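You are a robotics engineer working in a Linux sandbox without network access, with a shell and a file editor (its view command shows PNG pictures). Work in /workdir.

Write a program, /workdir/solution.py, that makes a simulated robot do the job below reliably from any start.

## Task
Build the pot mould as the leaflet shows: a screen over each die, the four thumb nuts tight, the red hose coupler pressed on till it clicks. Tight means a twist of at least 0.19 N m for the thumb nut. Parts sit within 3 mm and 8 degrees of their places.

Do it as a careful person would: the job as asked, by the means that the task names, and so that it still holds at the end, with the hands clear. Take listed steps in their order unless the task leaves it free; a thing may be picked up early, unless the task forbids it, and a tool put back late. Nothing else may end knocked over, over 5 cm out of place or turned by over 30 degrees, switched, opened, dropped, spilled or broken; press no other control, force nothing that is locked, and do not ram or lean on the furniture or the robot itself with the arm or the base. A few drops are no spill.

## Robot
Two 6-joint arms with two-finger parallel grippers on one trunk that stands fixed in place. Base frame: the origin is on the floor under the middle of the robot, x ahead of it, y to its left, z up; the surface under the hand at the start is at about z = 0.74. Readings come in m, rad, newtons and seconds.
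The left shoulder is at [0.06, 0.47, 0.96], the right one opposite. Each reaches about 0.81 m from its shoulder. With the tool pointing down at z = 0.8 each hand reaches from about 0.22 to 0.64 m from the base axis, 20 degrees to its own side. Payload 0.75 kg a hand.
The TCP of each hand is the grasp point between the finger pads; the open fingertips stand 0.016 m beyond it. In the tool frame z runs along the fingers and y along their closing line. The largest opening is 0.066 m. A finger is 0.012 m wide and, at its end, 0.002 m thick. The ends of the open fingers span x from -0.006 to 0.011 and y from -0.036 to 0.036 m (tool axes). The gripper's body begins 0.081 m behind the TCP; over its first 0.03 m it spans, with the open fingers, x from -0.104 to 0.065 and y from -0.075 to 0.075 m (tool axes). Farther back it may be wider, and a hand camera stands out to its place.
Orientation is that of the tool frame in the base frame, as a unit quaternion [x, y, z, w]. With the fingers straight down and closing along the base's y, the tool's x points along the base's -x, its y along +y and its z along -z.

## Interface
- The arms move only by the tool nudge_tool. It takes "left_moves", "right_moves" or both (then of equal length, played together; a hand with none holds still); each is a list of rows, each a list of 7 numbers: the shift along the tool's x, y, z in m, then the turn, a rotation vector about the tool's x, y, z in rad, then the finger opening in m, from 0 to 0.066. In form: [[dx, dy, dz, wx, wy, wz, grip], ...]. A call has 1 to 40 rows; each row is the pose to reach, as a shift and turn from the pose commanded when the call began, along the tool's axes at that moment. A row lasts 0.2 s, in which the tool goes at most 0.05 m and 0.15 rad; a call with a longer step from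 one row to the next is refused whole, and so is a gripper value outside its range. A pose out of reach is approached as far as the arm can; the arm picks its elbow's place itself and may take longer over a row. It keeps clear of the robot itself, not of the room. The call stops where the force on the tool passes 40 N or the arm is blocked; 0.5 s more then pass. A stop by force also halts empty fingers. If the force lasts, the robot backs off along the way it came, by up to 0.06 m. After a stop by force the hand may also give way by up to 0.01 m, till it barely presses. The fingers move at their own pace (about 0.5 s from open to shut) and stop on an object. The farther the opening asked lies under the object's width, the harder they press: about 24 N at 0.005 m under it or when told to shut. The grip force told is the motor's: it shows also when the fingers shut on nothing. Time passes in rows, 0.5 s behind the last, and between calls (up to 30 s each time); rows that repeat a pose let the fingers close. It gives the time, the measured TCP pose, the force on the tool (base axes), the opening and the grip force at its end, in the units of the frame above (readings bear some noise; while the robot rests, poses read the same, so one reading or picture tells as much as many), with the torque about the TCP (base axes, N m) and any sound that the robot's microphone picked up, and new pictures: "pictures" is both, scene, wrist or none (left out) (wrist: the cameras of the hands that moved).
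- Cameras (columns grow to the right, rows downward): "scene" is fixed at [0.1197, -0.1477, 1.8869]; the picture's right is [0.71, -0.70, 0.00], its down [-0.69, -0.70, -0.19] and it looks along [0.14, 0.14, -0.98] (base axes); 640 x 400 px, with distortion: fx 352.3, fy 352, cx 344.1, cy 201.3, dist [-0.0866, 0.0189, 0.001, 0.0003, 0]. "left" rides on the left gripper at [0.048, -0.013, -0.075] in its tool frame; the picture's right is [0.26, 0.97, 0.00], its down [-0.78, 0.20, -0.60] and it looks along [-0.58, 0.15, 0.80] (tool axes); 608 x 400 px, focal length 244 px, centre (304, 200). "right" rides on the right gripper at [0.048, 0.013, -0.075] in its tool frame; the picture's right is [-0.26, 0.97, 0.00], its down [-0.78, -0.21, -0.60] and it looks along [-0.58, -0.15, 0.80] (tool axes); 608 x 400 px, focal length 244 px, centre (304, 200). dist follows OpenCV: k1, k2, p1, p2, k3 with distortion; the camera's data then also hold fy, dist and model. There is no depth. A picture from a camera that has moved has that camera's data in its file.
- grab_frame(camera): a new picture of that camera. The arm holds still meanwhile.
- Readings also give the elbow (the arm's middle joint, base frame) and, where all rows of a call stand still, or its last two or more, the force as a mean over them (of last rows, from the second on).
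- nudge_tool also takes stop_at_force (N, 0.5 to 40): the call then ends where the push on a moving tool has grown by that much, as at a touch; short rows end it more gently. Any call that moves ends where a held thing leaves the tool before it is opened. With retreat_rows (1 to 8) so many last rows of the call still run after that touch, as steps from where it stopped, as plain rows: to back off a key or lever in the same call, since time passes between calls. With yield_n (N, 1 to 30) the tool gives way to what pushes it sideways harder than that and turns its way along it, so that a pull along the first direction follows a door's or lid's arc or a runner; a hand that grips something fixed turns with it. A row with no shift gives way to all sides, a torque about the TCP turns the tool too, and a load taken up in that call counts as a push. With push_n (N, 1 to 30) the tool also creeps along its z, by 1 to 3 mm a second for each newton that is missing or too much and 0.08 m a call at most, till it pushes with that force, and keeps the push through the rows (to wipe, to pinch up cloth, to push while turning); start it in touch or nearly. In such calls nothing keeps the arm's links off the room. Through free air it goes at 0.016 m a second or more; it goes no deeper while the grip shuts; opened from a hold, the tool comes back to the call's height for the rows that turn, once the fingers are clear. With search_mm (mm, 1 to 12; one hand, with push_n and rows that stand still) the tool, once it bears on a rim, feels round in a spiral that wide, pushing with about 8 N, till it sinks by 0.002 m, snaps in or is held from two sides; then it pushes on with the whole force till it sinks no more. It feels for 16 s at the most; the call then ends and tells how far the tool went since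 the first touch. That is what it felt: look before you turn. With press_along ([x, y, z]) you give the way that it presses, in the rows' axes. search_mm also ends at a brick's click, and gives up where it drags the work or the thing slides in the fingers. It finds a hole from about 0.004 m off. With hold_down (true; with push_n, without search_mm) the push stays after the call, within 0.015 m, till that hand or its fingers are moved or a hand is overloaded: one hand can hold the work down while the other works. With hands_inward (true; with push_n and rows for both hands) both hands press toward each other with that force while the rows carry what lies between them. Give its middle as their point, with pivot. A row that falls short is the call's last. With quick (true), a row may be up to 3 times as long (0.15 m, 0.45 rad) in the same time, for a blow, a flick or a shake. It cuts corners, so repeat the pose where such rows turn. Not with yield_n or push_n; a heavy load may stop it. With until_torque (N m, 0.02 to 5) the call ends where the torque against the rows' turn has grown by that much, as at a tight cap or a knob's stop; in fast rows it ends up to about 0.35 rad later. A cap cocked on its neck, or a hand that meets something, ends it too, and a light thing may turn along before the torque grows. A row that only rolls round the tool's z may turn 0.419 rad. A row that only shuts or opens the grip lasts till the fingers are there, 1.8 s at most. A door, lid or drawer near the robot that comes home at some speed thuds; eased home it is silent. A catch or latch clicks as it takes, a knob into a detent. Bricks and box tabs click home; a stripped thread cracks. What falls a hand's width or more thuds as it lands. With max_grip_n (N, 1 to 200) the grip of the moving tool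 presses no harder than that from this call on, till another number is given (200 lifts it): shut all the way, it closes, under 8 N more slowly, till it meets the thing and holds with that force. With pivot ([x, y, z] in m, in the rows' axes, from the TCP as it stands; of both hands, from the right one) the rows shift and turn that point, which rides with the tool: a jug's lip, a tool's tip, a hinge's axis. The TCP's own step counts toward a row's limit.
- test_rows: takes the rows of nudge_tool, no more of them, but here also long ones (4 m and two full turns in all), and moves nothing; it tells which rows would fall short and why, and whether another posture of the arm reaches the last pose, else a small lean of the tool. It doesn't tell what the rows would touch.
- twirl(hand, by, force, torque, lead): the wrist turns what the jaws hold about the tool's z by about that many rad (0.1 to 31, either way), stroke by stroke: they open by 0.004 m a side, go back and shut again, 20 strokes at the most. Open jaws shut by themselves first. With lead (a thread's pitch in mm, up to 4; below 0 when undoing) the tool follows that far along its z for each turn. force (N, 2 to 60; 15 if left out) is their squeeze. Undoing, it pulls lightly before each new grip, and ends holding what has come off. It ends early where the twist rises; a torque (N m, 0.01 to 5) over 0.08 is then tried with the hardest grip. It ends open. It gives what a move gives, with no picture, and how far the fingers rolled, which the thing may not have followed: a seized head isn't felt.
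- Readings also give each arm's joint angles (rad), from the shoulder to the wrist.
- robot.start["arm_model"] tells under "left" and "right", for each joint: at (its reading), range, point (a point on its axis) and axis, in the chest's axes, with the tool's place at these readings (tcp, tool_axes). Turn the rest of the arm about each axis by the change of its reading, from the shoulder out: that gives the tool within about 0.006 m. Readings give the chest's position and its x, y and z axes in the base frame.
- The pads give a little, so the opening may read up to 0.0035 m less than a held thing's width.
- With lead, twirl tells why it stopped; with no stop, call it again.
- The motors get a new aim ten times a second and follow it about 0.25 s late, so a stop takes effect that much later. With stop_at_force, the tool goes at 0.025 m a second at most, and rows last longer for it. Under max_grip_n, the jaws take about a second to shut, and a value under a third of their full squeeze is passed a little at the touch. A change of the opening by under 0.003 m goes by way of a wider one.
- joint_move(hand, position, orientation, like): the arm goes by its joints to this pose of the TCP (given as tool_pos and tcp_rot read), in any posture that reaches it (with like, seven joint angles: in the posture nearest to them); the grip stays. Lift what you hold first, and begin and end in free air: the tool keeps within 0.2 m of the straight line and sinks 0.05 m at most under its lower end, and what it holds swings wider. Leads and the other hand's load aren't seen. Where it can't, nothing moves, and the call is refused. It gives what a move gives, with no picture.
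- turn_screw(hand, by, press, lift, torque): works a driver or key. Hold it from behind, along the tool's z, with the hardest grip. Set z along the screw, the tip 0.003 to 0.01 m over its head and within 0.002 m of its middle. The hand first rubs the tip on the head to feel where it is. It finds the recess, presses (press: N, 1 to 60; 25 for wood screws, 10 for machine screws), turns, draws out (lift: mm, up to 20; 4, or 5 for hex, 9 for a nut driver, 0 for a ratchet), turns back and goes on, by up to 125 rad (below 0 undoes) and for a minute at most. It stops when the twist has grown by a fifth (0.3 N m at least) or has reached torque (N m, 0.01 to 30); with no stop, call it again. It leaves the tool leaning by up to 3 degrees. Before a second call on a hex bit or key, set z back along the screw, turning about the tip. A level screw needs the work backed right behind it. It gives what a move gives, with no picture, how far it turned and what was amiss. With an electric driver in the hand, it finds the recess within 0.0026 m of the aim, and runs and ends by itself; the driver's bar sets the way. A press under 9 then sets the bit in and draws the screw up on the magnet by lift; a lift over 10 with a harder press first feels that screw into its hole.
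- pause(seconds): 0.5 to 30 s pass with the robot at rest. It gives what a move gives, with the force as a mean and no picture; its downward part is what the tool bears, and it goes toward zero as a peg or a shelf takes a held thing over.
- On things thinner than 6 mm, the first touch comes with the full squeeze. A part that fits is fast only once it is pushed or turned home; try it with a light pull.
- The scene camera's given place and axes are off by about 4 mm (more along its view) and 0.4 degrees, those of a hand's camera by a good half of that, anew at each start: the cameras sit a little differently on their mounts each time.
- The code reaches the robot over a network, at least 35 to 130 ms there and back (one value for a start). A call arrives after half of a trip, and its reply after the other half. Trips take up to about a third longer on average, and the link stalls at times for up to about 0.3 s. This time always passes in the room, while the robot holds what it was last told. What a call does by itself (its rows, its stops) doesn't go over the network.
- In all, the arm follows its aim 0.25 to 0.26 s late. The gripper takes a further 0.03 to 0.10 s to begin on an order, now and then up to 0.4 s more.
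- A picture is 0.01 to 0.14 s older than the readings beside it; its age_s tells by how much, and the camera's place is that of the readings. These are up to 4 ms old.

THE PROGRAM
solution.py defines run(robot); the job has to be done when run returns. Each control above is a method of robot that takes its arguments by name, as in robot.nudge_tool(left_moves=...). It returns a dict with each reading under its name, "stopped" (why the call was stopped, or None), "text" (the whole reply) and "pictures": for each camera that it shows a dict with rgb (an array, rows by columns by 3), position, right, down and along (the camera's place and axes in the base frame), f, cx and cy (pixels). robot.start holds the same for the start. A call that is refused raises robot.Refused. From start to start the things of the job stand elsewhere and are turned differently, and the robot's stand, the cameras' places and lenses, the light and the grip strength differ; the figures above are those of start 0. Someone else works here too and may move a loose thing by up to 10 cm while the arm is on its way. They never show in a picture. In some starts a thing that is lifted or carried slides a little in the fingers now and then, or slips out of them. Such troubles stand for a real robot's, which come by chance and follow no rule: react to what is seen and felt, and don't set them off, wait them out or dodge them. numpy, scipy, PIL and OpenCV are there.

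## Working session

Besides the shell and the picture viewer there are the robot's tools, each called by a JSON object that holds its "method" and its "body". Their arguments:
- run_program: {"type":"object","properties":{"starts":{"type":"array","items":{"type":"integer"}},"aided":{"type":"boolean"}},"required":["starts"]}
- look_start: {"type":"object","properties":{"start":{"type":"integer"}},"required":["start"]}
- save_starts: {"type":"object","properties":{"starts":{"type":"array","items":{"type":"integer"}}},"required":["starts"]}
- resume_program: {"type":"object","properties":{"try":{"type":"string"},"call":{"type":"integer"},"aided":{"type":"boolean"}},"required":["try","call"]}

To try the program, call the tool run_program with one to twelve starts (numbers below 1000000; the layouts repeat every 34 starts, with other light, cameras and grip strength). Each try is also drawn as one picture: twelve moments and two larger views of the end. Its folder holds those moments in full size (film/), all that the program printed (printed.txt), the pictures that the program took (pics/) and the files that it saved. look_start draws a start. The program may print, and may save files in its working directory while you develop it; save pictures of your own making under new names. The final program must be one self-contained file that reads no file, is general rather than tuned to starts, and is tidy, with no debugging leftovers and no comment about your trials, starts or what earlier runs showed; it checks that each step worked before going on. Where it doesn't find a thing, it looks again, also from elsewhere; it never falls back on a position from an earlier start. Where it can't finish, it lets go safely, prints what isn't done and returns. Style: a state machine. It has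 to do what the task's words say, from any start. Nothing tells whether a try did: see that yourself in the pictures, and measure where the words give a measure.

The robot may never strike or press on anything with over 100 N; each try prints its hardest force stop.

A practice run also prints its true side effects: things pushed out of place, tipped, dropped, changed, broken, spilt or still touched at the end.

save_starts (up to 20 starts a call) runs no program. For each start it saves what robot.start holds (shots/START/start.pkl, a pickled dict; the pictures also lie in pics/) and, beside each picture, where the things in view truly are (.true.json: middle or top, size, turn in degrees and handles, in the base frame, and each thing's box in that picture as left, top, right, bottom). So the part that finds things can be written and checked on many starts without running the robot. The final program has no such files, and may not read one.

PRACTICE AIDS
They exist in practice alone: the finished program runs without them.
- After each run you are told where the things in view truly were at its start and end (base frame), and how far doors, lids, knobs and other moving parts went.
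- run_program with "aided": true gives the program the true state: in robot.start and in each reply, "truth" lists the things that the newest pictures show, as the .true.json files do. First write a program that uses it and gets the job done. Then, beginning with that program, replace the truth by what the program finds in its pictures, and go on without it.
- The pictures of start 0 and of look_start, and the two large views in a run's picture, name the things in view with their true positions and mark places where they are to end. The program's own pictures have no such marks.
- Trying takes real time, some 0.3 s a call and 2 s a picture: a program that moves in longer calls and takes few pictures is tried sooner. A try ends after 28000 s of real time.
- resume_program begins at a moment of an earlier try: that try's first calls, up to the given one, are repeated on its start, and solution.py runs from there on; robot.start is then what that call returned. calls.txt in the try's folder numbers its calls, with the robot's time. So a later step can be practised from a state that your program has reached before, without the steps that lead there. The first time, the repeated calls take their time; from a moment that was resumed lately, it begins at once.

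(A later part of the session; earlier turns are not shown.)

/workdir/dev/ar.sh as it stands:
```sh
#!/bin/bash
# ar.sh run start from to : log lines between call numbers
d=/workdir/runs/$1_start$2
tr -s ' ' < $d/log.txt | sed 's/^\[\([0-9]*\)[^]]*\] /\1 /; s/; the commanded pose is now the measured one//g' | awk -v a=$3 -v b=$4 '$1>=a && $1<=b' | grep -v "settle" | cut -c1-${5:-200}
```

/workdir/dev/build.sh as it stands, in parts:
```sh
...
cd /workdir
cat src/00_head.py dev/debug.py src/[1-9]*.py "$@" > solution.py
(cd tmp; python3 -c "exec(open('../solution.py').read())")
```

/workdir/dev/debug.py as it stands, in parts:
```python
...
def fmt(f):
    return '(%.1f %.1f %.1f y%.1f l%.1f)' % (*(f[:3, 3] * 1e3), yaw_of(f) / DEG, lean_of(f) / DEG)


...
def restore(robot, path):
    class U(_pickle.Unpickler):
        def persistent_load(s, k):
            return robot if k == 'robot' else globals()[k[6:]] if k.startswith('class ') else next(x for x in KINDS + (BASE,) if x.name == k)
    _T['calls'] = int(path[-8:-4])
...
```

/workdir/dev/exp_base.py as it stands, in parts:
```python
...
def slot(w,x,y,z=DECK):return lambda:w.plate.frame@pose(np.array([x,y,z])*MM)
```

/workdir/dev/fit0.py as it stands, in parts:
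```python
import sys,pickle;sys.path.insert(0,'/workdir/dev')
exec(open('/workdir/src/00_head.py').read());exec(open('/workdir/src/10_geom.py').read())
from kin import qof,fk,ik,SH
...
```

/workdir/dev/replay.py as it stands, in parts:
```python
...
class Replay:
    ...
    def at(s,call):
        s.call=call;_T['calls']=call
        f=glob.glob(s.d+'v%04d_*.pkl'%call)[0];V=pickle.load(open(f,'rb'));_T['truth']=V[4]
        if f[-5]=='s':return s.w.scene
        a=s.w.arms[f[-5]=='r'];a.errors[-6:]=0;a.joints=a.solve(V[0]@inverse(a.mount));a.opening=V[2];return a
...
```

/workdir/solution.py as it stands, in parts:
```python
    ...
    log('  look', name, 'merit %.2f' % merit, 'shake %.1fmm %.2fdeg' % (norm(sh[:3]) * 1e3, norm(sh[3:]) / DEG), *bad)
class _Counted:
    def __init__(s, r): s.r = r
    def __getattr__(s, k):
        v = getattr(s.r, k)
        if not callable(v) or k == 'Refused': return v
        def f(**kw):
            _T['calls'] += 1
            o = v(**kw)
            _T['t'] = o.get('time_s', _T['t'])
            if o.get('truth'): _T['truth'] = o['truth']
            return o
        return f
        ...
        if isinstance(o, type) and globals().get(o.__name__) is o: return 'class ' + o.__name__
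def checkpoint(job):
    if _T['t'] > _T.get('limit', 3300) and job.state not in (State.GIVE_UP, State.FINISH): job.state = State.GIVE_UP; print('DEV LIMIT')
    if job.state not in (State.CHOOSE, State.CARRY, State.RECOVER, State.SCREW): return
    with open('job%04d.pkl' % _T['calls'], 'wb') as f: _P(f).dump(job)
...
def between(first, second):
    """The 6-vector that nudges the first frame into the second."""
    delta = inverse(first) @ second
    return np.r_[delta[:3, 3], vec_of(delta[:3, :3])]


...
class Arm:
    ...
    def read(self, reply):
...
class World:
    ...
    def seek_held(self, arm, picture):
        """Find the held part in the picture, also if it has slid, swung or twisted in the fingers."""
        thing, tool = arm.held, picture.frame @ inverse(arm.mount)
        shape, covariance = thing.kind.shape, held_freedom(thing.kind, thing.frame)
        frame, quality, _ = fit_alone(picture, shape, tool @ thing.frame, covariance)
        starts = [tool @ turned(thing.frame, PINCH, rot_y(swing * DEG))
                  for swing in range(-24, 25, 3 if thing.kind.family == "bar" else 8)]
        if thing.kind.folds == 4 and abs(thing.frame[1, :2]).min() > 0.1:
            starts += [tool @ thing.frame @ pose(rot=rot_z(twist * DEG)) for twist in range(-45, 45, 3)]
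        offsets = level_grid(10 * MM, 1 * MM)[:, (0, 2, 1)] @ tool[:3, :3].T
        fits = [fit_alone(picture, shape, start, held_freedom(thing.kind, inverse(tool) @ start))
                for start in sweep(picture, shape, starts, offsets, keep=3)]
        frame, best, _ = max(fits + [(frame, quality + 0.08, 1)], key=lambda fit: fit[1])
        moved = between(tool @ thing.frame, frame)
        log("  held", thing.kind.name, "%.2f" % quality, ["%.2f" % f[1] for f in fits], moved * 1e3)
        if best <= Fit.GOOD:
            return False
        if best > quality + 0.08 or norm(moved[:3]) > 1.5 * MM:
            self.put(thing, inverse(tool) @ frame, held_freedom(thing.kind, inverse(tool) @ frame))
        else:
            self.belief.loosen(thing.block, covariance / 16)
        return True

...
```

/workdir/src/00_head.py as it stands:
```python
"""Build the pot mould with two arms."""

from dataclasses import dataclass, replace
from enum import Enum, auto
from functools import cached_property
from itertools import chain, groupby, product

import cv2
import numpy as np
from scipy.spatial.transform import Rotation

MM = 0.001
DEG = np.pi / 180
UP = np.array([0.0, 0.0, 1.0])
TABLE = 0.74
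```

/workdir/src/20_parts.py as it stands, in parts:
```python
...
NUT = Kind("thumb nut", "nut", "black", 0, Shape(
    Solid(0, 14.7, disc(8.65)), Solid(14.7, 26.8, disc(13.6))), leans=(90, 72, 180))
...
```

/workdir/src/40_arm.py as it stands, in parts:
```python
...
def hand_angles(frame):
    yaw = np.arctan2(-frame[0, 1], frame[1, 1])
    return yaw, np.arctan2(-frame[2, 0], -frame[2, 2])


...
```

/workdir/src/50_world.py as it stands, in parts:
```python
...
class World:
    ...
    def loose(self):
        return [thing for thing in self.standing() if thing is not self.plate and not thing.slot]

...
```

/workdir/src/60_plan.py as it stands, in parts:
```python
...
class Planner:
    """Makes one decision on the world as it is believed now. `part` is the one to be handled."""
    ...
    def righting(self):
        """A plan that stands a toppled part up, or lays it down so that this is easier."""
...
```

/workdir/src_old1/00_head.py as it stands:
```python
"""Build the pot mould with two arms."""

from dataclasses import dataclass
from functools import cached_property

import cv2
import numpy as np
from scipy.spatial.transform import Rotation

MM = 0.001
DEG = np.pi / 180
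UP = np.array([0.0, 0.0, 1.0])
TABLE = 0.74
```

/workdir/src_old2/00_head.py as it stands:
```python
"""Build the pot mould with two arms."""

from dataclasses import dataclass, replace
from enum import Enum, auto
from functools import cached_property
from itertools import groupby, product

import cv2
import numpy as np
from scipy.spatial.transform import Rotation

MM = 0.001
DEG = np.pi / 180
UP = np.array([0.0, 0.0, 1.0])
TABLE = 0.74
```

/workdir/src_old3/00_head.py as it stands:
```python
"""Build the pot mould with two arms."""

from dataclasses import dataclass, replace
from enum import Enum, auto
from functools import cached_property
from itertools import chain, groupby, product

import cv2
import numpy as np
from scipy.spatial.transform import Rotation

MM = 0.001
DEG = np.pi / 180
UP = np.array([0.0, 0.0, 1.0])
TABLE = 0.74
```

```bash
cd /workdir && cat > dev/clean.py <<'EOF'
"""clean build: src/*.py without the development hooks -> solution.py"""
import ast, glob, re, builtins, sys
src = ''.join(open(f).read() for f in ['/workdir/src/00_head.py'] + sorted(glob.glob('/workdir/src/[1-9]*.py')))
HOOKS = {'log', 'note', 'record', 'trace', 'checkpoint'}
def hook(n):
    if isinstance(n, ast.Expr):
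        v = n.value.body if isinstance(n.value, ast.IfExp) else n.value
        return isinstance(v, ast.Call) and isinstance(v.func, ast.Name) and v.func.id in HOOKS
    return isinstance(n, ast.Assign) and ('_Counted' in ast.unparse(n) or ast.unparse(n).startswith('moved = between(tool'))
drop = set()
for n in ast.walk(ast.parse(src)):
    if hook(n): drop |= set(range(n.lineno, n.end_lineno + 1))
out = ''.join(l for i, l in enumerate(src.splitlines(True), 1) if i not in drop).rstrip('\n') + '\n'
tree = ast.parse(out)
G = {}; exec(compile(out, 'solution.py', 'exec'), G)
# undefined / unused names
import symtable
def walk(t):
    for s in t.get_symbols():
        if s.is_global() and s.is_referenced() and s.get_name() not in G and not hasattr(builtins, s.get_name()): print('UNDEFINED', s.get_name(), 'in', t.get_name())
    for c in t.get_children(): walk(c)
walk(symtable.symtable(out, 's', 'exec'))
words = re.findall(r'[A-Za-z_]\w*', re.sub(r'""".*?"""|#.*?$', '', out, flags=re.S | re.M))
from collections import Counter
C = Counter(words)
for n in ast.walk(tree):
    if isinstance(n, (ast.FunctionDef, ast.ClassDef)) and C[n.name] == 1 and C[n.name.upper()] == 0 and not n.name.startswith('__') and n.name != 'run': print('UNUSED', n.name)
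    if isinstance(n, ast.Name) and isinstance(n.ctx, ast.Store) and C[n.id] == 1: print('UNUSED', n.id)
    if isinstance(n, ast.Attribute) and isinstance(n.ctx, ast.Store) and C[n.attr] == 1: print('UNUSED attr', n.attr)
    if isinstance(n, ast.alias) and C[n.asname or n.name] == 1: print('UNUSED import', n.name)
    if isinstance(n, ast.FunctionDef):
        st = {m.id for m in ast.walk(n) if isinstance(m, ast.Name) and isinstance(m.ctx, ast.Store)} | {a.arg for a in n.args.args}
        ld = {m.id for m in ast.walk(n) if isinstance(m, ast.Name) and isinstance(m.ctx, ast.Load)}
        for v in st - ld - {'_', 'self', 'cls'}: print('UNUSED local', v, 'in', n.name)
for i, l in enumerate(out.splitlines(), 1):
    if len(l) > 120: print('LONG', i, len(l))
open(sys.argv[1] if len(sys.argv) > 1 else '/workdir/solution.py', 'w').write(out)
print(len(out.splitlines()), 'lines')
EOF
python3 dev/clean.py; for s in 54 53 26 27 52 24 31; do echo == $s; grep -n "DROP\|TROUBLE\|FORGET" runs/024_start$s/log.txt | tail -12 | cut -c1-150; done
```

```text
UNDEFINED y in top
UNDEFINED x in top
UNDEFINED z in top
UNDEFINED piece in top
UNDEFINED low in top
UNDEFINED high in top
UNDEFINED ys in top
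UNDEFINED moved in seek_held
UNUSED attr squeeze
LONG 1462 122
LONG 1768 121
2148 lines
== 54
143:[133 210s] DROP round die [-0.18  0.37  0.12]
145:[134 212s] FORGET round die [0.36 0.4  0.86]
== 53
172:[165 266s] DROP round die [-0.01  0.08  0.12]
174:[166 267s] FORGET round die [0.48 0.16 0.86]
197:[209 330s] TROUBLE a die is not to be seen
214:[253 402s] TROUBLE a die is not to be seen
231:[297 473s] TROUBLE a die is not to be seen
== 26
62:[59 123s] DROP round die [0.02 0.09 0.12]
64:[60 125s] FORGET round die [ 0.52 -0.03  0.86]
92:[103 191s] TROUBLE a die is not to be seen
111:[121 222s] TROUBLE the left arm fell short: stopped in row 7 (left hand): the held thing left the tool; the commanded pose is now the measured one
113:[122 224s] FORGET round die [0.63 0.19 0.86]
171:[202 330s] TROUBLE a die is not to be seen
191:[246 404s] TROUBLE a die is not to be seen
212:[290 476s] TROUBLE a die is not to be seen
== 27
64:[58 124s] DROP round die [-0.12  0.25  0.12]
66:[59 125s] FORGET round die [0.38 0.43 0.86]
185:[163 251s] FORGET round die [0.51 0.54 0.76]
221:[196 300s] FORGET round die [0.5  0.55 0.76]
380:[349 485s] DROP round screen [-0.   -0.12  0.12]
382:[350 486s] FORGET round screen [0.49 0.06 0.86]
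== 52
69:[68 140s] DROP round die [-0.17  0.06  0.12]
71:[69 142s] FORGET round die [0.38 0.09 0.86]
128:[125 230s] DROP round die [0.01 0.15 0.11]
130:[126 231s] FORGET round die [0.56 0.18 0.85]
135:[130 236s] FORGET thumb nut [0.46 0.14 0.75]
164:[169 298s] TROUBLE a die is not to be seen
200:[203 352s] FORGET round die [0.49 0.33 0.76]
240:[237 402s] FORGET round die [0.5  0.38 0.76]
272:[265 438s] FORGET square screen [ 0.78 -0.1   0.76]
310:[332 550s] TROUBLE a die is not to be seen
328:[376 619s] TROUBLE a die is not to be seen
346:[420 686s] TROUBLE a die is not to be seen
== 24
227:[217 368s] FORGET round die [0.56 0.03 0.76]
230:[217 368s] TROUBLE it is not where it was
239:[224 377s] FORGET round die [0.56 0.03 0.76]
242:[224 377s] TROUBLE it is not where it was
251:[231 386s] FORGET round die [0.56 0.03 0.76]
254:[231 386s] TROUBLE it is not where it was
263:[238 396s] FORGET round die [0.56 0.03 0.76]
266:[238 396s] TROUBLE it is not where it was
275:[245 406s] FORGET round die [0.56 0.03 0.76]
278:[245 406s] TROUBLE it is not where it was
287:[253 418s] FORGET round die [0.56 0.03 0.76]
290:[253 418s] TROUBLE it is not where it was
== 31
855:[818 1120s] DROP thumb nut [-0.17 -0.01  0.11]
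857:[819 1121s] FORGET thumb nut [0.33 0.07 0.85]
873:[835 1154s] FORGET thumb nut [0.63 0.23 0.75]
875:[835 1154s] TROUBLE it is not as it seemed from above
934:[891 1228s] DROP thumb nut [0.   0.22 0.11]
936:[892 1230s] FORGET thumb nut [0.5  0.29 0.85]
1021:[968 1327s] FORGET thumb nut [0.47 0.29 0.75]
1075:[1025 1406s] DROP thumb nut [-0.03  0.21  0.11]
1077:[1026 1407s] FORGET thumb nut [0.47 0.29 0.85]
1141:[1097 1582s] FORGET thumb nut [0.48 0.29 0.75]
1155:[1113 1614s] TROUBLE the fingers do not get round it
1192:[1148 1662s] FORGET thumb nut [0.49 0.34 0.75]
```

```bash
cd /workdir && sed -i "s/ and ('_Counted' in ast.unparse(n) or ast.unparse(n).startswith('moved = between(tool'))/ and '_Counted' in ast.unparse(n)/; s/if s.is_global() and s.is_referenced()/if s.is_global() and not s.is_assigned() and s.is_referenced()/" dev/clean.py && python3 dev/clean.py; cat dev/show.py; dev/ar.sh 024 53 165 180 120; dev/ar.sh 024 27 349 400 160 | head -30; dev/ar.sh 024 52 265 285 120; dev/ar.sh 024 24 205 224 200; dev/ar.sh 024 54 133 160 200 | head -20; dev/ar.sh 024 26 59 70 120
```

```text
UNUSED attr squeeze
LONG 1463 122
LONG 1769 121
2149 lines
import sys,cv2,numpy as np
# usage: show.py out cols scale rot files...
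out,cols,sc,rot=sys.argv[1],int(sys.argv[2]),float(sys.argv[3]),int(sys.argv[4])
ims=[]
for f in sys.argv[5:]:
    im=cv2.imread(f)
    if rot: im=im[::-1,::-1]
    im=cv2.resize(im,None,fx=sc,fy=sc,interpolation=cv2.INTER_CUBIC if sc>1 else cv2.INTER_AREA)
    cv2.putText(im,f.split('/')[-1][:-4],(5,16),0,0.55,(0,255,255),1)
    ims.append(im)
h=max(i.shape[0] for i in ims);w=max(i.shape[1] for i in ims)
ims=[np.pad(i,((0,h-i.shape[0]),(0,w-i.shape[1]),(0,0))) for i in ims]
while len(ims)%cols: ims.append(ims[0]*0)
cv2.imwrite(out,np.vstack([np.hstack(ims[i:i+cols]) for i in range(0,len(ims),cols)]))
165 DROP round die [-0.01 0.08 0.12]
165 RECOVER
166 FORGET round die [0.48 0.16 0.86]
167 CHOOSE
167 SEARCH
170 seek square die ['r177 0.37', 'r98 0.40', 'r98 0.37', 'r0 0.28', 's0 0.83', 's0 0.83', 's0 0.83', 's0 0.83', 's0 0.8
170 look v0170_l merit 0.76 shake 0.2mm 0.05deg
173 look v0173_l merit 0.76 shake 0.2mm 0.09deg
176 look v0176_l merit 0.74 shake 0.2mm 0.09deg
349 DROP round screen [-0. -0.12 0.12]
349 RECOVER
350 FORGET round screen [0.49 0.06 0.86]
351 CHOOSE
351 SEARCH
354 sighted round screen (502.1 27.6 765.2 y76.5 l105.6) 0.39
354 sighted square screen (708.4 368.3 740.0 y12.4 l0.0) 0.34
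354 look v0354_l merit 0.71 shake 0.5mm 0.03deg
357 look v0357_l merit 0.69 shake 0.3mm 0.05deg
360 sighted round screen (492.8 23.8 765.9 y53.8 l106.7) 0.39
360 look v0360_l merit 0.75 shake 0.2mm 0.09deg screen14:0.37/0.34
365 sighted square screen (862.3 -485.4 764.7 y173.1 l107.5) 0.32
365 look v0365_r merit 0.00 shake 0.0mm 0.00deg
368 look v0368_r merit 0.61 shake 0.2mm 0.09deg
371 seek square screen ['r107 0.40', 'r0 0.37', 'r106 0.38', 'r0 0.33', 's0 0.72', 's0 0.72', 's106 0.33', 's0 0.59', 's0 0.69', 's113 0.49'] [ 0.07 -0.03 0. ]
371 sighted square screen (662.2 -488.4 763.7 y171.2 l106.6) 0.34
371 sighted square screen (301.6 -492.1 779.3 y-67.3 l175.5) 0.27
371 sighted round screen (431.6 -507.1 764.5 y91.6 l101.2) 0.26
371 look v0371_r merit 0.69 shake 0.1mm 0.04deg
374 seek round screen ['r0 0.35', 'r0 0.35', 'r106 0.30', 'r105 0.27', 's0 0.61', 's0 0.62', 's0 0.61', 's0 0.61', 's0 0.62', 's0 0.33'] [ 0.2 -0.7 -0. ]
374 sighted square screen (477.1 -492.2 740.0 y0.4 l0.0) 0.32
374 sighted square screen (325.6 -477.2 766.2 y-91.1 l112.1) 0.28
374 look v0374_r merit 0.57 shake 0.2mm 0.06deg
377 look v0377_r merit 0.00 shake 0.0mm 0.00deg
380 look v0380_r merit 0.00 shake 0.0mm 0.00deg
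384 look v0384_l merit 0.91 shake 0.0mm 0.10deg
387 sighted square screen (697.3 408.3 740.0 y12.2 l0.0) 0.26
387 look v0387_l merit 0.80 shake 0.2mm 0.06deg
390 sighted square screen (734.7 15.6 764.6 y67.5 l106.4) 0.33
390 look v0390_l merit 0.74 shake 0.1mm 0.14deg screen14:0.26/0.51
265 held round die 0.91 ['0.91', '0.89', '0.76'] [-0.08 -0.15 0.11 3.61 -3.27 -0. ]
265 seek square screen ['r0 0.31', 's0 0.27', 's0 0.35'] [-3.25 12.83 0. ]
265 FORGET square screen [ 0.78 -0.1 0.76]
265 sighted round screen (758.9 -91.9 765.0 y78.1 l105.0) 0.39
265 sighted round screen (865.8 -164.6 765.8 y59.8 l106.6) 0.39
265 sighted square screen (798.5 234.5 775.5 y162.5 l179.3) 0.29
265 sighted square screen (764.5 158.0 776.6 y-153.2 l179.0) 0.29
265 look v0265_l merit 0.70 shake 0.3mm 0.09deg
266 over [ 0.28 -0.42 12.84] F [ 0. 0. -0.] M [ 0.01 -0.01 -0.03] open 30.5 sq 21 [('round die', [0.578, 0.029, 0.801], 
266 INSERT
267 wiggle 0.0 [-2.07 0.9 2.61] F [ 2. -1. 0.] M [ 0.03 -0.01 -0.01] open 30.6 sq 21
268 wiggle 0.0 [-0.21 0.05 0.64] F [-3. 3. 3.] M [-0.04 0.07 -0.01] open 30.6 sq 21
268 RELEASE
273 look v0273_l merit 0.77 shake 0.3mm 0.06deg
273 VERIFY
273 sits round die (0.2 0.1 0.1 y-0.0 l0.4) 0.95/1.00 [('round die', [0.577, 0.03, 0.789], 95.0, 0, [0.772, 0.806])]
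273 CHOOSE
273 SEARCH
278 look v0278_l merit 0.80 shake 0.2mm 0.04deg
281 look v0281_l merit 0.85 shake 0.1mm 0.12deg
284 look v0284_l merit 0.74 shake 0.3mm 0.08deg
206 seek round die ['r100 0.47', 'r98 0.50', 'r99 0.45', 'r97 0.34', 's0 0.38', 's0 0.35', 's94 0.47', 's94 0.36', 's96 0.45', 's102 0.40'] [-1.34 -0.26 1.49]
206 look v0206_r merit 0.82 shake 0.4mm 0.11deg
206 CHOOSE
206 LOCATE
210 seek round die ['r0 0.33', 'r96 0.32', 'r102 0.38', 'r99 0.37', 's0 0.38', 's95 0.28', 's97 0.42', 's0 0.38', 's0 0.27', 's101 0.30'] [12.85 0.93 -1.84]
210 FORGET round die [0.56 0.04 0.76]
210 sighted square die (558.8 36.4 756.5 y0.8 l97.5) 0.49
210 sighted square die (557.1 36.2 757.0 y10.7 l97.8) 0.42
210 look v0210_l merit 0.76 shake 0.4mm 0.05deg
210 TROUBLE it is not where it was
210 RECOVER
211 CHOOSE
211 SEARCH
214 sighted round die (550.3 42.1 758.2 y-29.4 l94.8) 0.59
214 look v0214_l merit 0.81 shake 0.3mm 0.04deg
214 CHOOSE
214 LOCATE
217 seek round die ['r0 0.39', 'r94 0.46', 'r95 0.45', 'r101 0.45', 's0 0.40', 's96 0.42', 's93 0.40', 's94 0.45', 's0 0.37', 's0 0.37'] [ 1.26 1.05 -0.84]
217 FORGET round die [0.56 0.03 0.76]
217 sighted round die (575.8 28.9 757.4 y153.8 l94.6) 0.45
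217 look v0217_l merit 0.71 shake 0.2mm 0.13deg
217 TROUBLE it is not where it was
217 RECOVER
218 CHOOSE
218 SEARCH
221 sighted round die (550.2 42.3 758.3 y-30.0 l94.7) 0.59
221 look v0221_l merit 0.81 shake 0.3mm 0.05deg
221 CHOOSE
221 LOCATE
224 seek round die ['r0 0.39', 'r96 0.45', 'r96 0.46', 'r99 0.47', 's0 0.41', 's95 0.42', 's95 0.46', 's91 0.43', 's0 0.38', 's0 0.36'] [-8.09 3.02 -2.53]
224 FORGET round die [0.56 0.03 0.76]
224 sighted round die (575.5 28.8 758.0 y153.4 l95.6) 0.47
224 look v0224_l merit 0.72 shake 0.2mm 0.08deg
224 TROUBLE it is not where it was
224 RECOVER
133 DROP round die [-0.18 0.37 0.12]
133 RECOVER
134 FORGET round die [0.36 0.4 0.86]
135 CHOOSE
135 SEARCH
138 sighted round die (379.6 341.4 757.9 y-75.0 l97.5) 0.81
138 look v0138_l merit 0.76 shake 0.3mm 0.05deg
138 CHOOSE
138 LOCATE
141 seek round die ['r98 0.76', 'r98 0.76', 'r98 0.76', 'r98 0.56', 's98 0.76', 's97 0.75', 's98 0.77', 's178 0.44', 's177 0.42', 's96 0.72'] [-0.61 -0.66 0.82]
141 look v0141_l merit 0.77 shake 0.4mm 0.05deg
141 CHOOSE
141 RECHECK
144 seek square die ['r100 0.46', 'r99 0.46', 'r98 0.36', 'r179 0.36', 's0 0.93', 's0 0.93', 's0 0.93', 's0 0.93', 's0 0.93', 's96 0.46'] [-0.38 0.21 -0. ]
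144 look v0144_l merit 0.74 shake 0.2mm 0.11deg die19:0.17/0.39
144 CHOOSE
144 RECHECK
147 seek square die ['r0 0.24', 's0 0.82', 's0 0.82'] [-0.75 0.18 -0. ]
147 seek thumb nut ['t0 0.77'] [-0.22 -0.3 -0. ]
147 look v0147_l merit 0.73 shake 0.2mm 0.12deg
59 DROP round die [0.02 0.09 0.12]
59 RECOVER
60 FORGET round die [ 0.52 -0.03 0.86]
61 CHOOSE
61 SEARCH
64 look v0064_r merit 0.70 shake 0.2mm 0.06deg die7:0.25/0.94
67 look v0067_r merit 0.75 shake 0.1mm 0.11deg die7:0.31/1.00
70 look v0070_r merit 0.67 shake 0.3mm 0.08deg
```

```bash
cd /workdir && python3 dev/show.py tmp/m.jpg 3 0.55 0 runs/024_start53/v0170_l.jpg runs/024_start27/v0354_l.jpg runs/024_start52/v0278_l.jpg runs/024_start24/v0214_l.jpg runs/024_start54/v0138_l.jpg runs/024_start26/v0064_r.jpg runs/024_start54/v0141_l.jpg runs/024_start24/v0217_l.jpg runs/024_start27/v0357_l.jpg; dev/ar.sh 024 31 1090 1260 170 | grep -v "look\|held\|wiggle" | head -70
```

```text
1094 over [-0.24 0.02 4.01] F [-1. 0. -0.] M [ 0.01 -0.02 0.02] open 15.8 sq 26 
1094 INSERT
1095 RELEASE
1097 FORGET thumb nut [0.48 0.29 0.75]
1100 sighted thumb nut (476.1 302.1 754.1 y-89.9 l90.6) 0.53
1100 CHOOSE
1100 LOCATE
1105 seek thumb nut ['t90 0.74', 't89 0.74', 't89 0.74', 't74 0.48', 't178 0.50', 't74 0.48', 't75 0.37'] [ 0.17 -0.49 0.21]
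1105 GRASP
1105 plan thumb nut (476.2 301.6 754.1 y-89.7 l89.4) left cost 3.1 tilt -23 [ 2.74 0. 19.78] to (-22.9 216.5 1.8 y-89.6 l12.0) [-0.59 0.81 1.38 0.4 1.23 0.75]
1110 seek thumb nut ['t88 0.69', 't78 0.71', 't92 0.70', 't78 0.70', 't92 0.52', 't92 0.53', 't94 0.71'] [-0.85 0.76 1.95]
1113 TROUBLE the fingers do not get round it
1113 RECOVER
1115 CHOOSE
1115 LOCATE
1119 seek thumb nut ['t92 0.71', 't89 0.73', 't89 0.73', 't74 0.49', 't74 0.48', 't90 0.50', 't70 0.39'] [ 0.62 -1.2 -1.94]
1119 GRASP
1119 plan thumb nut (475.8 301.3 754.3 y-89.9 l89.3) left cost 4.1 tilt 29 [ 2.6 -0. 19.5] to (-5.8 260.2 1.8 y-149.6 l12.0) [-0.61 0.84 1.34 0.47 1.31 -2.43]
1123 seek thumb nut ['t90 0.71', 't90 0.71', 't90 0.71', 't74 0.44', 't72 0.44', 't72 0.45', 't72 0.37'] [ 0.28 -0.13 0.43]
1127 shut [ 0.83 -0.31 -0.31] F [-0. -0. 5.] M [0.03 0.11 0.05] open 26.7 sq 26 [('thumb nut', [0.474, 0.291, 0.754], -180.0, 90, [0.734, 0.773])]
1128 CARRY
1130 carry cost 0.0 yaw 45 tilt -49 [-0.04 1.04 1.1 -0.57 1.66 -0.68] F [-0. -0. -1.] M [-0.02 -0.04 0. ] open 26.7 sq 26
1131 ALIGN
1145 over [-0.92 -0.46 2.15] F [-3. 0. 0.] M [-0.02 -0.01 -0.03] open 26.7 sq 26 [('thumb nut', [0.486, 0.338, 0.757], -180.0, 12, [0.739, 0.774])]
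1145 INSERT
1146 RELEASE
1148 FORGET thumb nut [0.49 0.34 0.75]
1151 sighted thumb nut (494.3 337.3 740.0 y-0.0 l0.0) 0.75
1151 CHOOSE
1151 LOCATE
1155 seek thumb nut ['t0 0.80', 't0 0.80', 't69 0.51', 't69 0.51', 't69 0.47', 't72 0.39', 't69 0.44'] [0.36 0.53 0. ]
1155 GRASP
1155 plan thumb nut (494.3 337.4 740.0 y0.0 l0.0) left cost 0.1 tilt 22 [-0. 0. 19.5] to (32.0 116.0 44.3 y0.0 l0.0) [-0.14 0.58 1.81 -0.53 0.71 1.54]
1160 seek thumb nut ['t0 0.81'] [-0.04 0.15 0. ]
1164 shut [ 0.37 0.41 -0.56] F [-2. 1. 2.] M [-0.01 -0.03 -0.01] open 26.6 sq 26 [('thumb nut', [0.492, 0.341, 0.754], -178.0, 0, [0.74, 0.768])]
1165 CARRY
1167 carry cost 0.0 yaw 46 tilt 22 [-0.68 0.81 1.17 0.46 1.18 -1.72] F [-0. 0. -1.] M [-0.03 -0.03 0.01] open 26.6 sq 26
1168 ALIGN
1179 over [-0.69 -0.09 13.52] F [ 1. -2. -1.] M [0. 0.03 0.03] open 26.6 sq 26 [('thumb nut', [0.527, 0.196, 0.811], -57.0, 0, [0.797, 0.825])]
1179 THREAD
1183 turned 189.01174690527495 [ 0.56 -0.05 6.95] F [-4. 1. 5.] M [ 0.03 -0.03 0.06] open 26.6 sq 27
1184 pulled [ 0.56 -0.11 7.04] F [-4. 1. -5.] M [-0.25 -0.15 0.07] open 26.6 sq 26
1186 SCREW
1186 RELEASE
1189 VERIFY
1189 sits thumb nut (-0.0 0.3 6.6 y-0.0 l0.4) 0.77/1.00 [('thumb nut', [0.527, 0.196, 0.805], 112.0, 0, [0.791, 0.819])]
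1189 CHOOSE
1189 LOCATE
1195 seek thumb nut ['t179 0.75', 't179 0.75', 't73 0.39', 't74 0.40', 't91 0.42', 't91 0.41', 't72 0.36'] [-1.27 1.22 -1.48]
1195 CHOOSE
1195 LOCATE
1201 seek thumb nut ['t178 0.69', 't179 0.69', 't74 0.51', 't74 0.52', 't74 0.54', 't94 0.50', 't89 0.41'] [ 0.49 -1.67 1.74]
1201 CHOOSE
1201 LOCATE
1207 seek thumb nut ['t179 0.75', 't180 0.75', 't72 0.38', 't91 0.39', 't74 0.40', 't90 0.40', 't73 0.30'] [-0.71 0.67 -1.67]
1207 CHOOSE
1207 LOCATE
1213 seek thumb nut ['t179 0.70', 't179 0.70', 't74 0.52', 't74 0.53', 't74 0.54', 't94 0.50', 't88 0.43'] [ 0.57 -1.02 2.03]
1213 CHOOSE
1213 LOCATE
1219 seek thumb nut ['t179 0.76', 't180 0.76', 't89 0.37', 't74 0.40', 't72 0.35', 't90 0.37', 't90 0.34'] [-1.27 1.11 -2.12]
1219 CHOOSE
1219 LOCATE
1225 seek thumb nut ['t179 0.71', 't179 0.71', 't73 0.55', 't74 0.54', 't74 0.52', 't94 0.49', 't87 0.41'] [ 0.68 -1.3 2.15]
1225 CHOOSE
1225 LOCATE
1231 seek thumb nut ['t179 0.75', 't180 0.75', 't72 0.39', 't90 0.39', 't72 0.35', 't73 0.30', 't90 0.38'] [-1.32 1.03 -1.83]
1231 CHOOSE
1231 LOCATE
1237 seek thumb nut ['t179 0.70', 't179 0.70', 't74 0.52', 't74 0.51', 't74 0.51', 't94 0.51', 't90 0.44'] [ 0.98 -0.91 1.97]
```

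View /workdir/tmp/m.jpg

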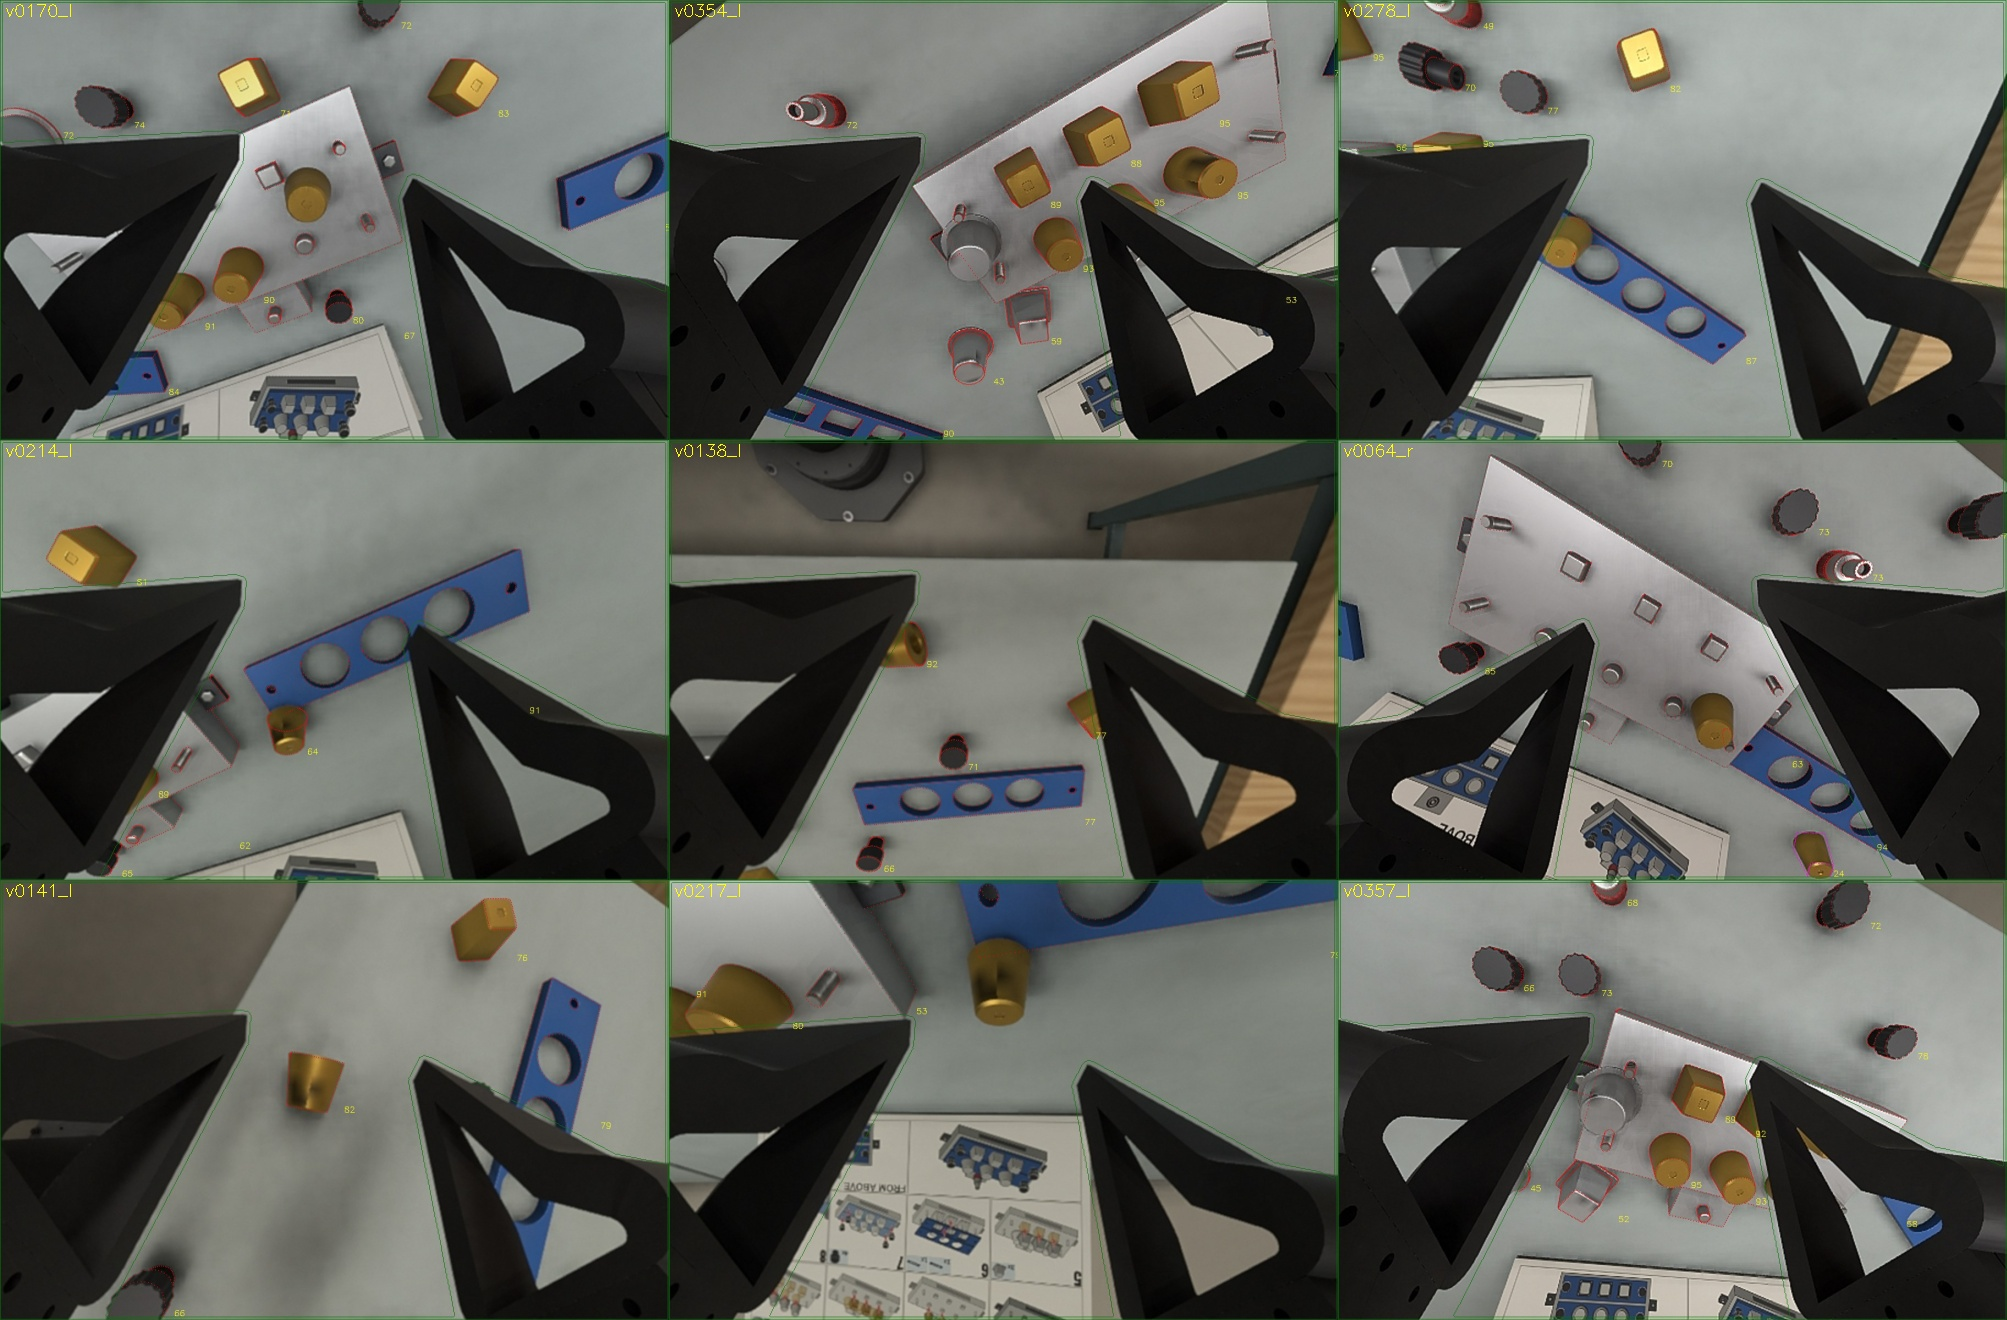

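```bash
cd /workdir && tail -5 runs/024_start27/printed.txt | cut -c1-300; tail -8 runs/024_start27/log.txt | cut -c1-200; cat > tmp/r.py <<'EOF'
exec(open('/workdir/dev/replay.py').read())
for c in (1195,1201,1207):
    R=Replay('024',31,c);j=R.job;w=R.w
    for p in w.loose():
        if p.kind is NUT:
            print(c,fmt(p.frame),[a.parked for a in w.arms])
            P=Planner(w,p)
            T=P.own_takings
            for a in w.arms:
                P.own_takings=[t for t in T if t.arm is a]
                pl=P.righting();print(a.side,len(P.own_takings),pl.cost,pl.slot and fmt(pl.slot.frame),pl.grip and hand_angles(p.frame@pl.grip.tool))
EOF
OMP_NUM_THREADS=1 python3 tmp/r.py
```

```text
Not done: round screen, square screen, square screen, square screen, round-hole bar, square-hole bar, thumb nut, thumb nut, thumb nut, thumb nut, hose coupler
[616 859s]   look v0616_r merit 0.70 shake 0.1mm 0.03deg
[616 859s] CHOOSE
[616 859s] RECHECK
[619 862s]   seek square screen ['r0 0.29', 'r107 0.28', 'r0 0.33', 'r106 0.32', 's0 0.49', 's0 0.49', 's0 0.48', 's0 0.45', 's0 0.44', 's0 0.40'] [-0.39  0.   -0.  ]
[619 862s]   look v0619_r merit 0.69 shake 0.2mm 0.04deg
[619 862s] CHOOSE
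[619 862s] GIVE_UP
[619 862s] FINISHTraceback (most recent call last):
  File "/workdir/tmp/r.py", line 3, in <module>
    R=Replay('024',31,c);j=R.job;w=R.w
  File "<string>", line 14, in __init__
  File "<string>", line 76, in restore
  File "<string>", line 74, in persistent_load
KeyError: 'Exp'
```

```bash
cd /workdir && sed -i "s/globals()\[k\[6:\]\] if/globals().get(k[6:], Job) if/" dev/debug.py && OMP_NUM_THREADS=1 python3 tmp/r.py; cat > tmp/r2.py <<'EOF'
exec(open('/workdir/dev/replay.py').read())
R=Replay('024',27,616);R.at(616)
for p in R.w.things:
    if p.kind.family=='screen':print(p.kind.name,fmt(p.frame),p.sure,bool(p.slot),p.failures)
EOF
OMP_NUM_THREADS=1 python3 tmp/r2.py; dev/ar.sh 024 27 390 620 130 | grep "sighted.* 0\.[4-9]\|FORGET\|TROUB\|SEARCH" | head -30
```

```text
1195 (275.4 61.1 766.5 y-121.8 l178.8) [True, False]
left 15 10.490292013336129 (-180.0 29.3 13.5 y-89.6 l90.0) (np.float64(-2.6180007063315105), np.float64(1.0468697282409658))
right 13 8.974536277646198 (-157.0 -177.2 13.5 y135.4 l90.0) (np.float64(2.3561256838643154), np.float64(0.9627548226972314))
1201 (276.2 60.2 768.5 y109.4 l178.4) [False, True]
left 13 9.399159306535783 (-180.0 29.3 13.5 y-89.6 l90.0) (np.float64(-2.6178258073699396), np.float64(0.9683858879822245))
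right 15 9.859453482606979 (-157.0 -177.2 13.5 y135.4 l90.0) (np.float64(2.356140408222584), np.float64(1.0423826085435433))
1207 (275.5 60.2 766.4 y-137.1 l179.2) [True, False]
left 15 10.494910791430474 (-180.0 29.3 13.5 y-89.6 l90.0) (np.float64(-2.617998039294009), np.float64(1.0450301502414259))
right 13 8.968422508541853 (-157.0 -177.2 13.5 y135.4 l90.0) (np.float64(2.356135996191644), np.float64(0.9558058382806088))
square screen (333.5 -325.3 740.0 y72.2 l0.0) True False 1
round screen (527.6 184.1 772.0 y0.3 l0.6) True True 0
round screen (527.9 124.2 771.9 y0.3 l0.5) True True 0
square screen (611.9 62.5 740.0 y66.7 l0.0) False False 1
square screen (465.4 -342.1 740.0 y-7.6 l0.0) True False 0
round screen (785.5 -493.8 768.6 y87.8 l111.7) True False 0
403 sighted round screen (801.8 -500.7 766.6 y88.3 l106.3) 0.45
403 sighted square screen (831.5 -500.0 764.1 y90.5 l104.9) 0.44
403 sighted round screen (504.1 -502.6 767.6 y89.8 l106.0) 0.41
```

```bash
cd /workdir && dev/ar.sh 024 27 403 620 230 | grep "seek round screen.*r1[01]" | head -8; ls runs/024_start27/v05[3-9]*jpg runs/024_start27/v06*jpg | tr '\n' ' ' | sed 's/runs.024_start27.//g'; cat dev/t_det.py; grep -h "sighted.*screen.* 0\.[4-9]" runs/02[04]_*/log.txt | grep -v "^\[[0-9] \|^\[1[0-9] " | cut -c1-90 | head -40
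```

```text
472 seek round screen ['r0 0.69', 'r0 0.69', 'r108 0.43', 'r108 0.45', 's0 0.43', 's0 0.38', 's0 0.45', 's0 0.42', 's0 0.45', 's0 0.42'] [-3.21 1.53 0. ]
477 seek round screen ['r0 0.72', 'r0 0.72', 'r109 0.30', 'r107 0.25', 's0 0.37', 's0 0.39', 's0 0.35', 's0 0.35', 's0 0.35', 's0 0.40'] [-0.12 -1.17 -0. ]
553 seek round screen ['r111 0.44', 'r111 0.39', 'r108 0.42', 'r107 0.36', 's109 0.34', 's109 0.42', 's106 0.17', 's110 0.42', 's108 0.36', 's105 0.20'] [-13.12 6.12 0.04]
v0533_l.jpg v0545_l.jpg v0550_r.jpg v0553_r.jpg v0556_r.jpg v0559_r.jpg v0562_r.jpg v0565_r.jpg v0568_r.jpg v0571_r.jpg v0574_r.jpg v0577_r.jpg v0580_r.jpg v0583_r.jpg v0586_r.jpg v0589_r.jpg v0592_r.jpg v0595_r.jpg v0598_r.jpg v0601_r.jpg v0604_r.jpg v0607_r.jpg v0610_r.jpg v0613_r.jpg v0616_r.jpg v0619_r.jpg import pickle,sys,time,glob,os,json
os.chdir('/workdir/tmp')
for f in ['../src/00_head.py','../dev/debug.py']+sorted(glob.glob('../src/[1-8]*.py')):exec(open(f).read())
class R:
    def grab_frame(s,camera):return s.start
record=lambda *a:None
for s in sys.argv[1:]:
    t=time.time();r=R();r.start=pickle.load(open(f'../shots/{s}/start.pkl','rb'));w=World(r)
    th={}
    for f in glob.glob(f'../shots/{s}/pics/*.true.json'):
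        for x in json.load(open(f))['things']:th[tuple(x['centre'])]=x
    p=find_plate(w.scene.picture());w.plate=w.add(p);w.look(w.scene);out=''
    for x in w.loose():
        n=min(th.values(),key=lambda t:norm(x.frame[:2,3]-t['centre'][:2]));e=norm(x.frame[:2,3]-n['centre'][:2])
        out+=' %s%d%s'%(x.kind.family[0],x.quality*100,'?' if e>.025 else '' if n['name'].replace('red ','')[:5]==x.kind.name[:5] else 'X')
    print(s,'%.2f'%p.merit,w.lacking(),out,'%.0fs'%(time.time()-t),flush=True)
[46 98s] sighted round screen (498.3 -337.6 740.0 y-0.0 l0.0) 0.87
[81 152s] sighted square screen (414.6 -495.6 740.0 y59.5 l0.0) 0.50
[51 110s] sighted square screen (339.4 -409.4 740.0 y68.5 l0.0) 0.80
[29 69s] sighted square screen (718.3 186.5 740.0 y-7.7 l0.0) 0.46
[89 168s] sighted round screen (414.3 -447.7 740.0 y-0.0 l0.0) 0.80
[361 470s] sighted round screen (659.7 -292.7 740.0 y-0.0 l0.0) 0.50
[457 575s] sighted round screen (447.4 -253.4 774.6 y-165.4 l178.9) 0.69
[488 617s] sighted round screen (470.6 -251.9 765.7 y-121.4 l104.9) 0.48
[521 669s] sighted round screen (463.3 -263.8 740.0 y-0.0 l0.0) 0.61
[610 766s] sighted square screen (369.0 48.5 740.0 y13.3 l0.0) 0.64
[515 699s] sighted square screen (470.5 -369.1 740.0 y62.7 l0.0) 0.71
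[533 689s] sighted square screen (415.9 -506.5 764.2 y49.1 l104.7) 0.62
[403 583s] sighted round screen (801.8 -500.7 766.6 y88.3 l106.3) 0.45
[403 583s] sighted square screen (831.5 -500.0 764.1 y90.5 l104.9) 0.44
[403 583s] sighted round screen (504.1 -502.6 767.6 y89.8 l106.0) 0.41
[327 455s] sighted round screen (624.0 -160.9 740.0 y0.0 l0.0) 0.51
[572 791s] sighted square screen (373.0 -21.9 762.5 y63.0 l102.9) 0.43
[575 797s] sighted square screen (373.2 -21.1 762.9 y63.2 l105.0) 0.65
[609 845s] sighted round screen (375.0 123.8 766.9 y-178.9 l106.9) 0.71
[289 482s] sighted round screen (491.3 -338.4 740.0 y-0.0 l0.0) 0.66
```

```bash
cd /workdir && python3 dev/show.py tmp/m.jpg 2 0.6 0 runs/024_start27/v0403_*.jpg runs/024_start27/v0553_r.jpg runs/024_start27/v00*_s.jpg runs/024_start27/v0360_l.jpg && ls tmp/m.jpg
```

```text
tmp/m.jpg
```

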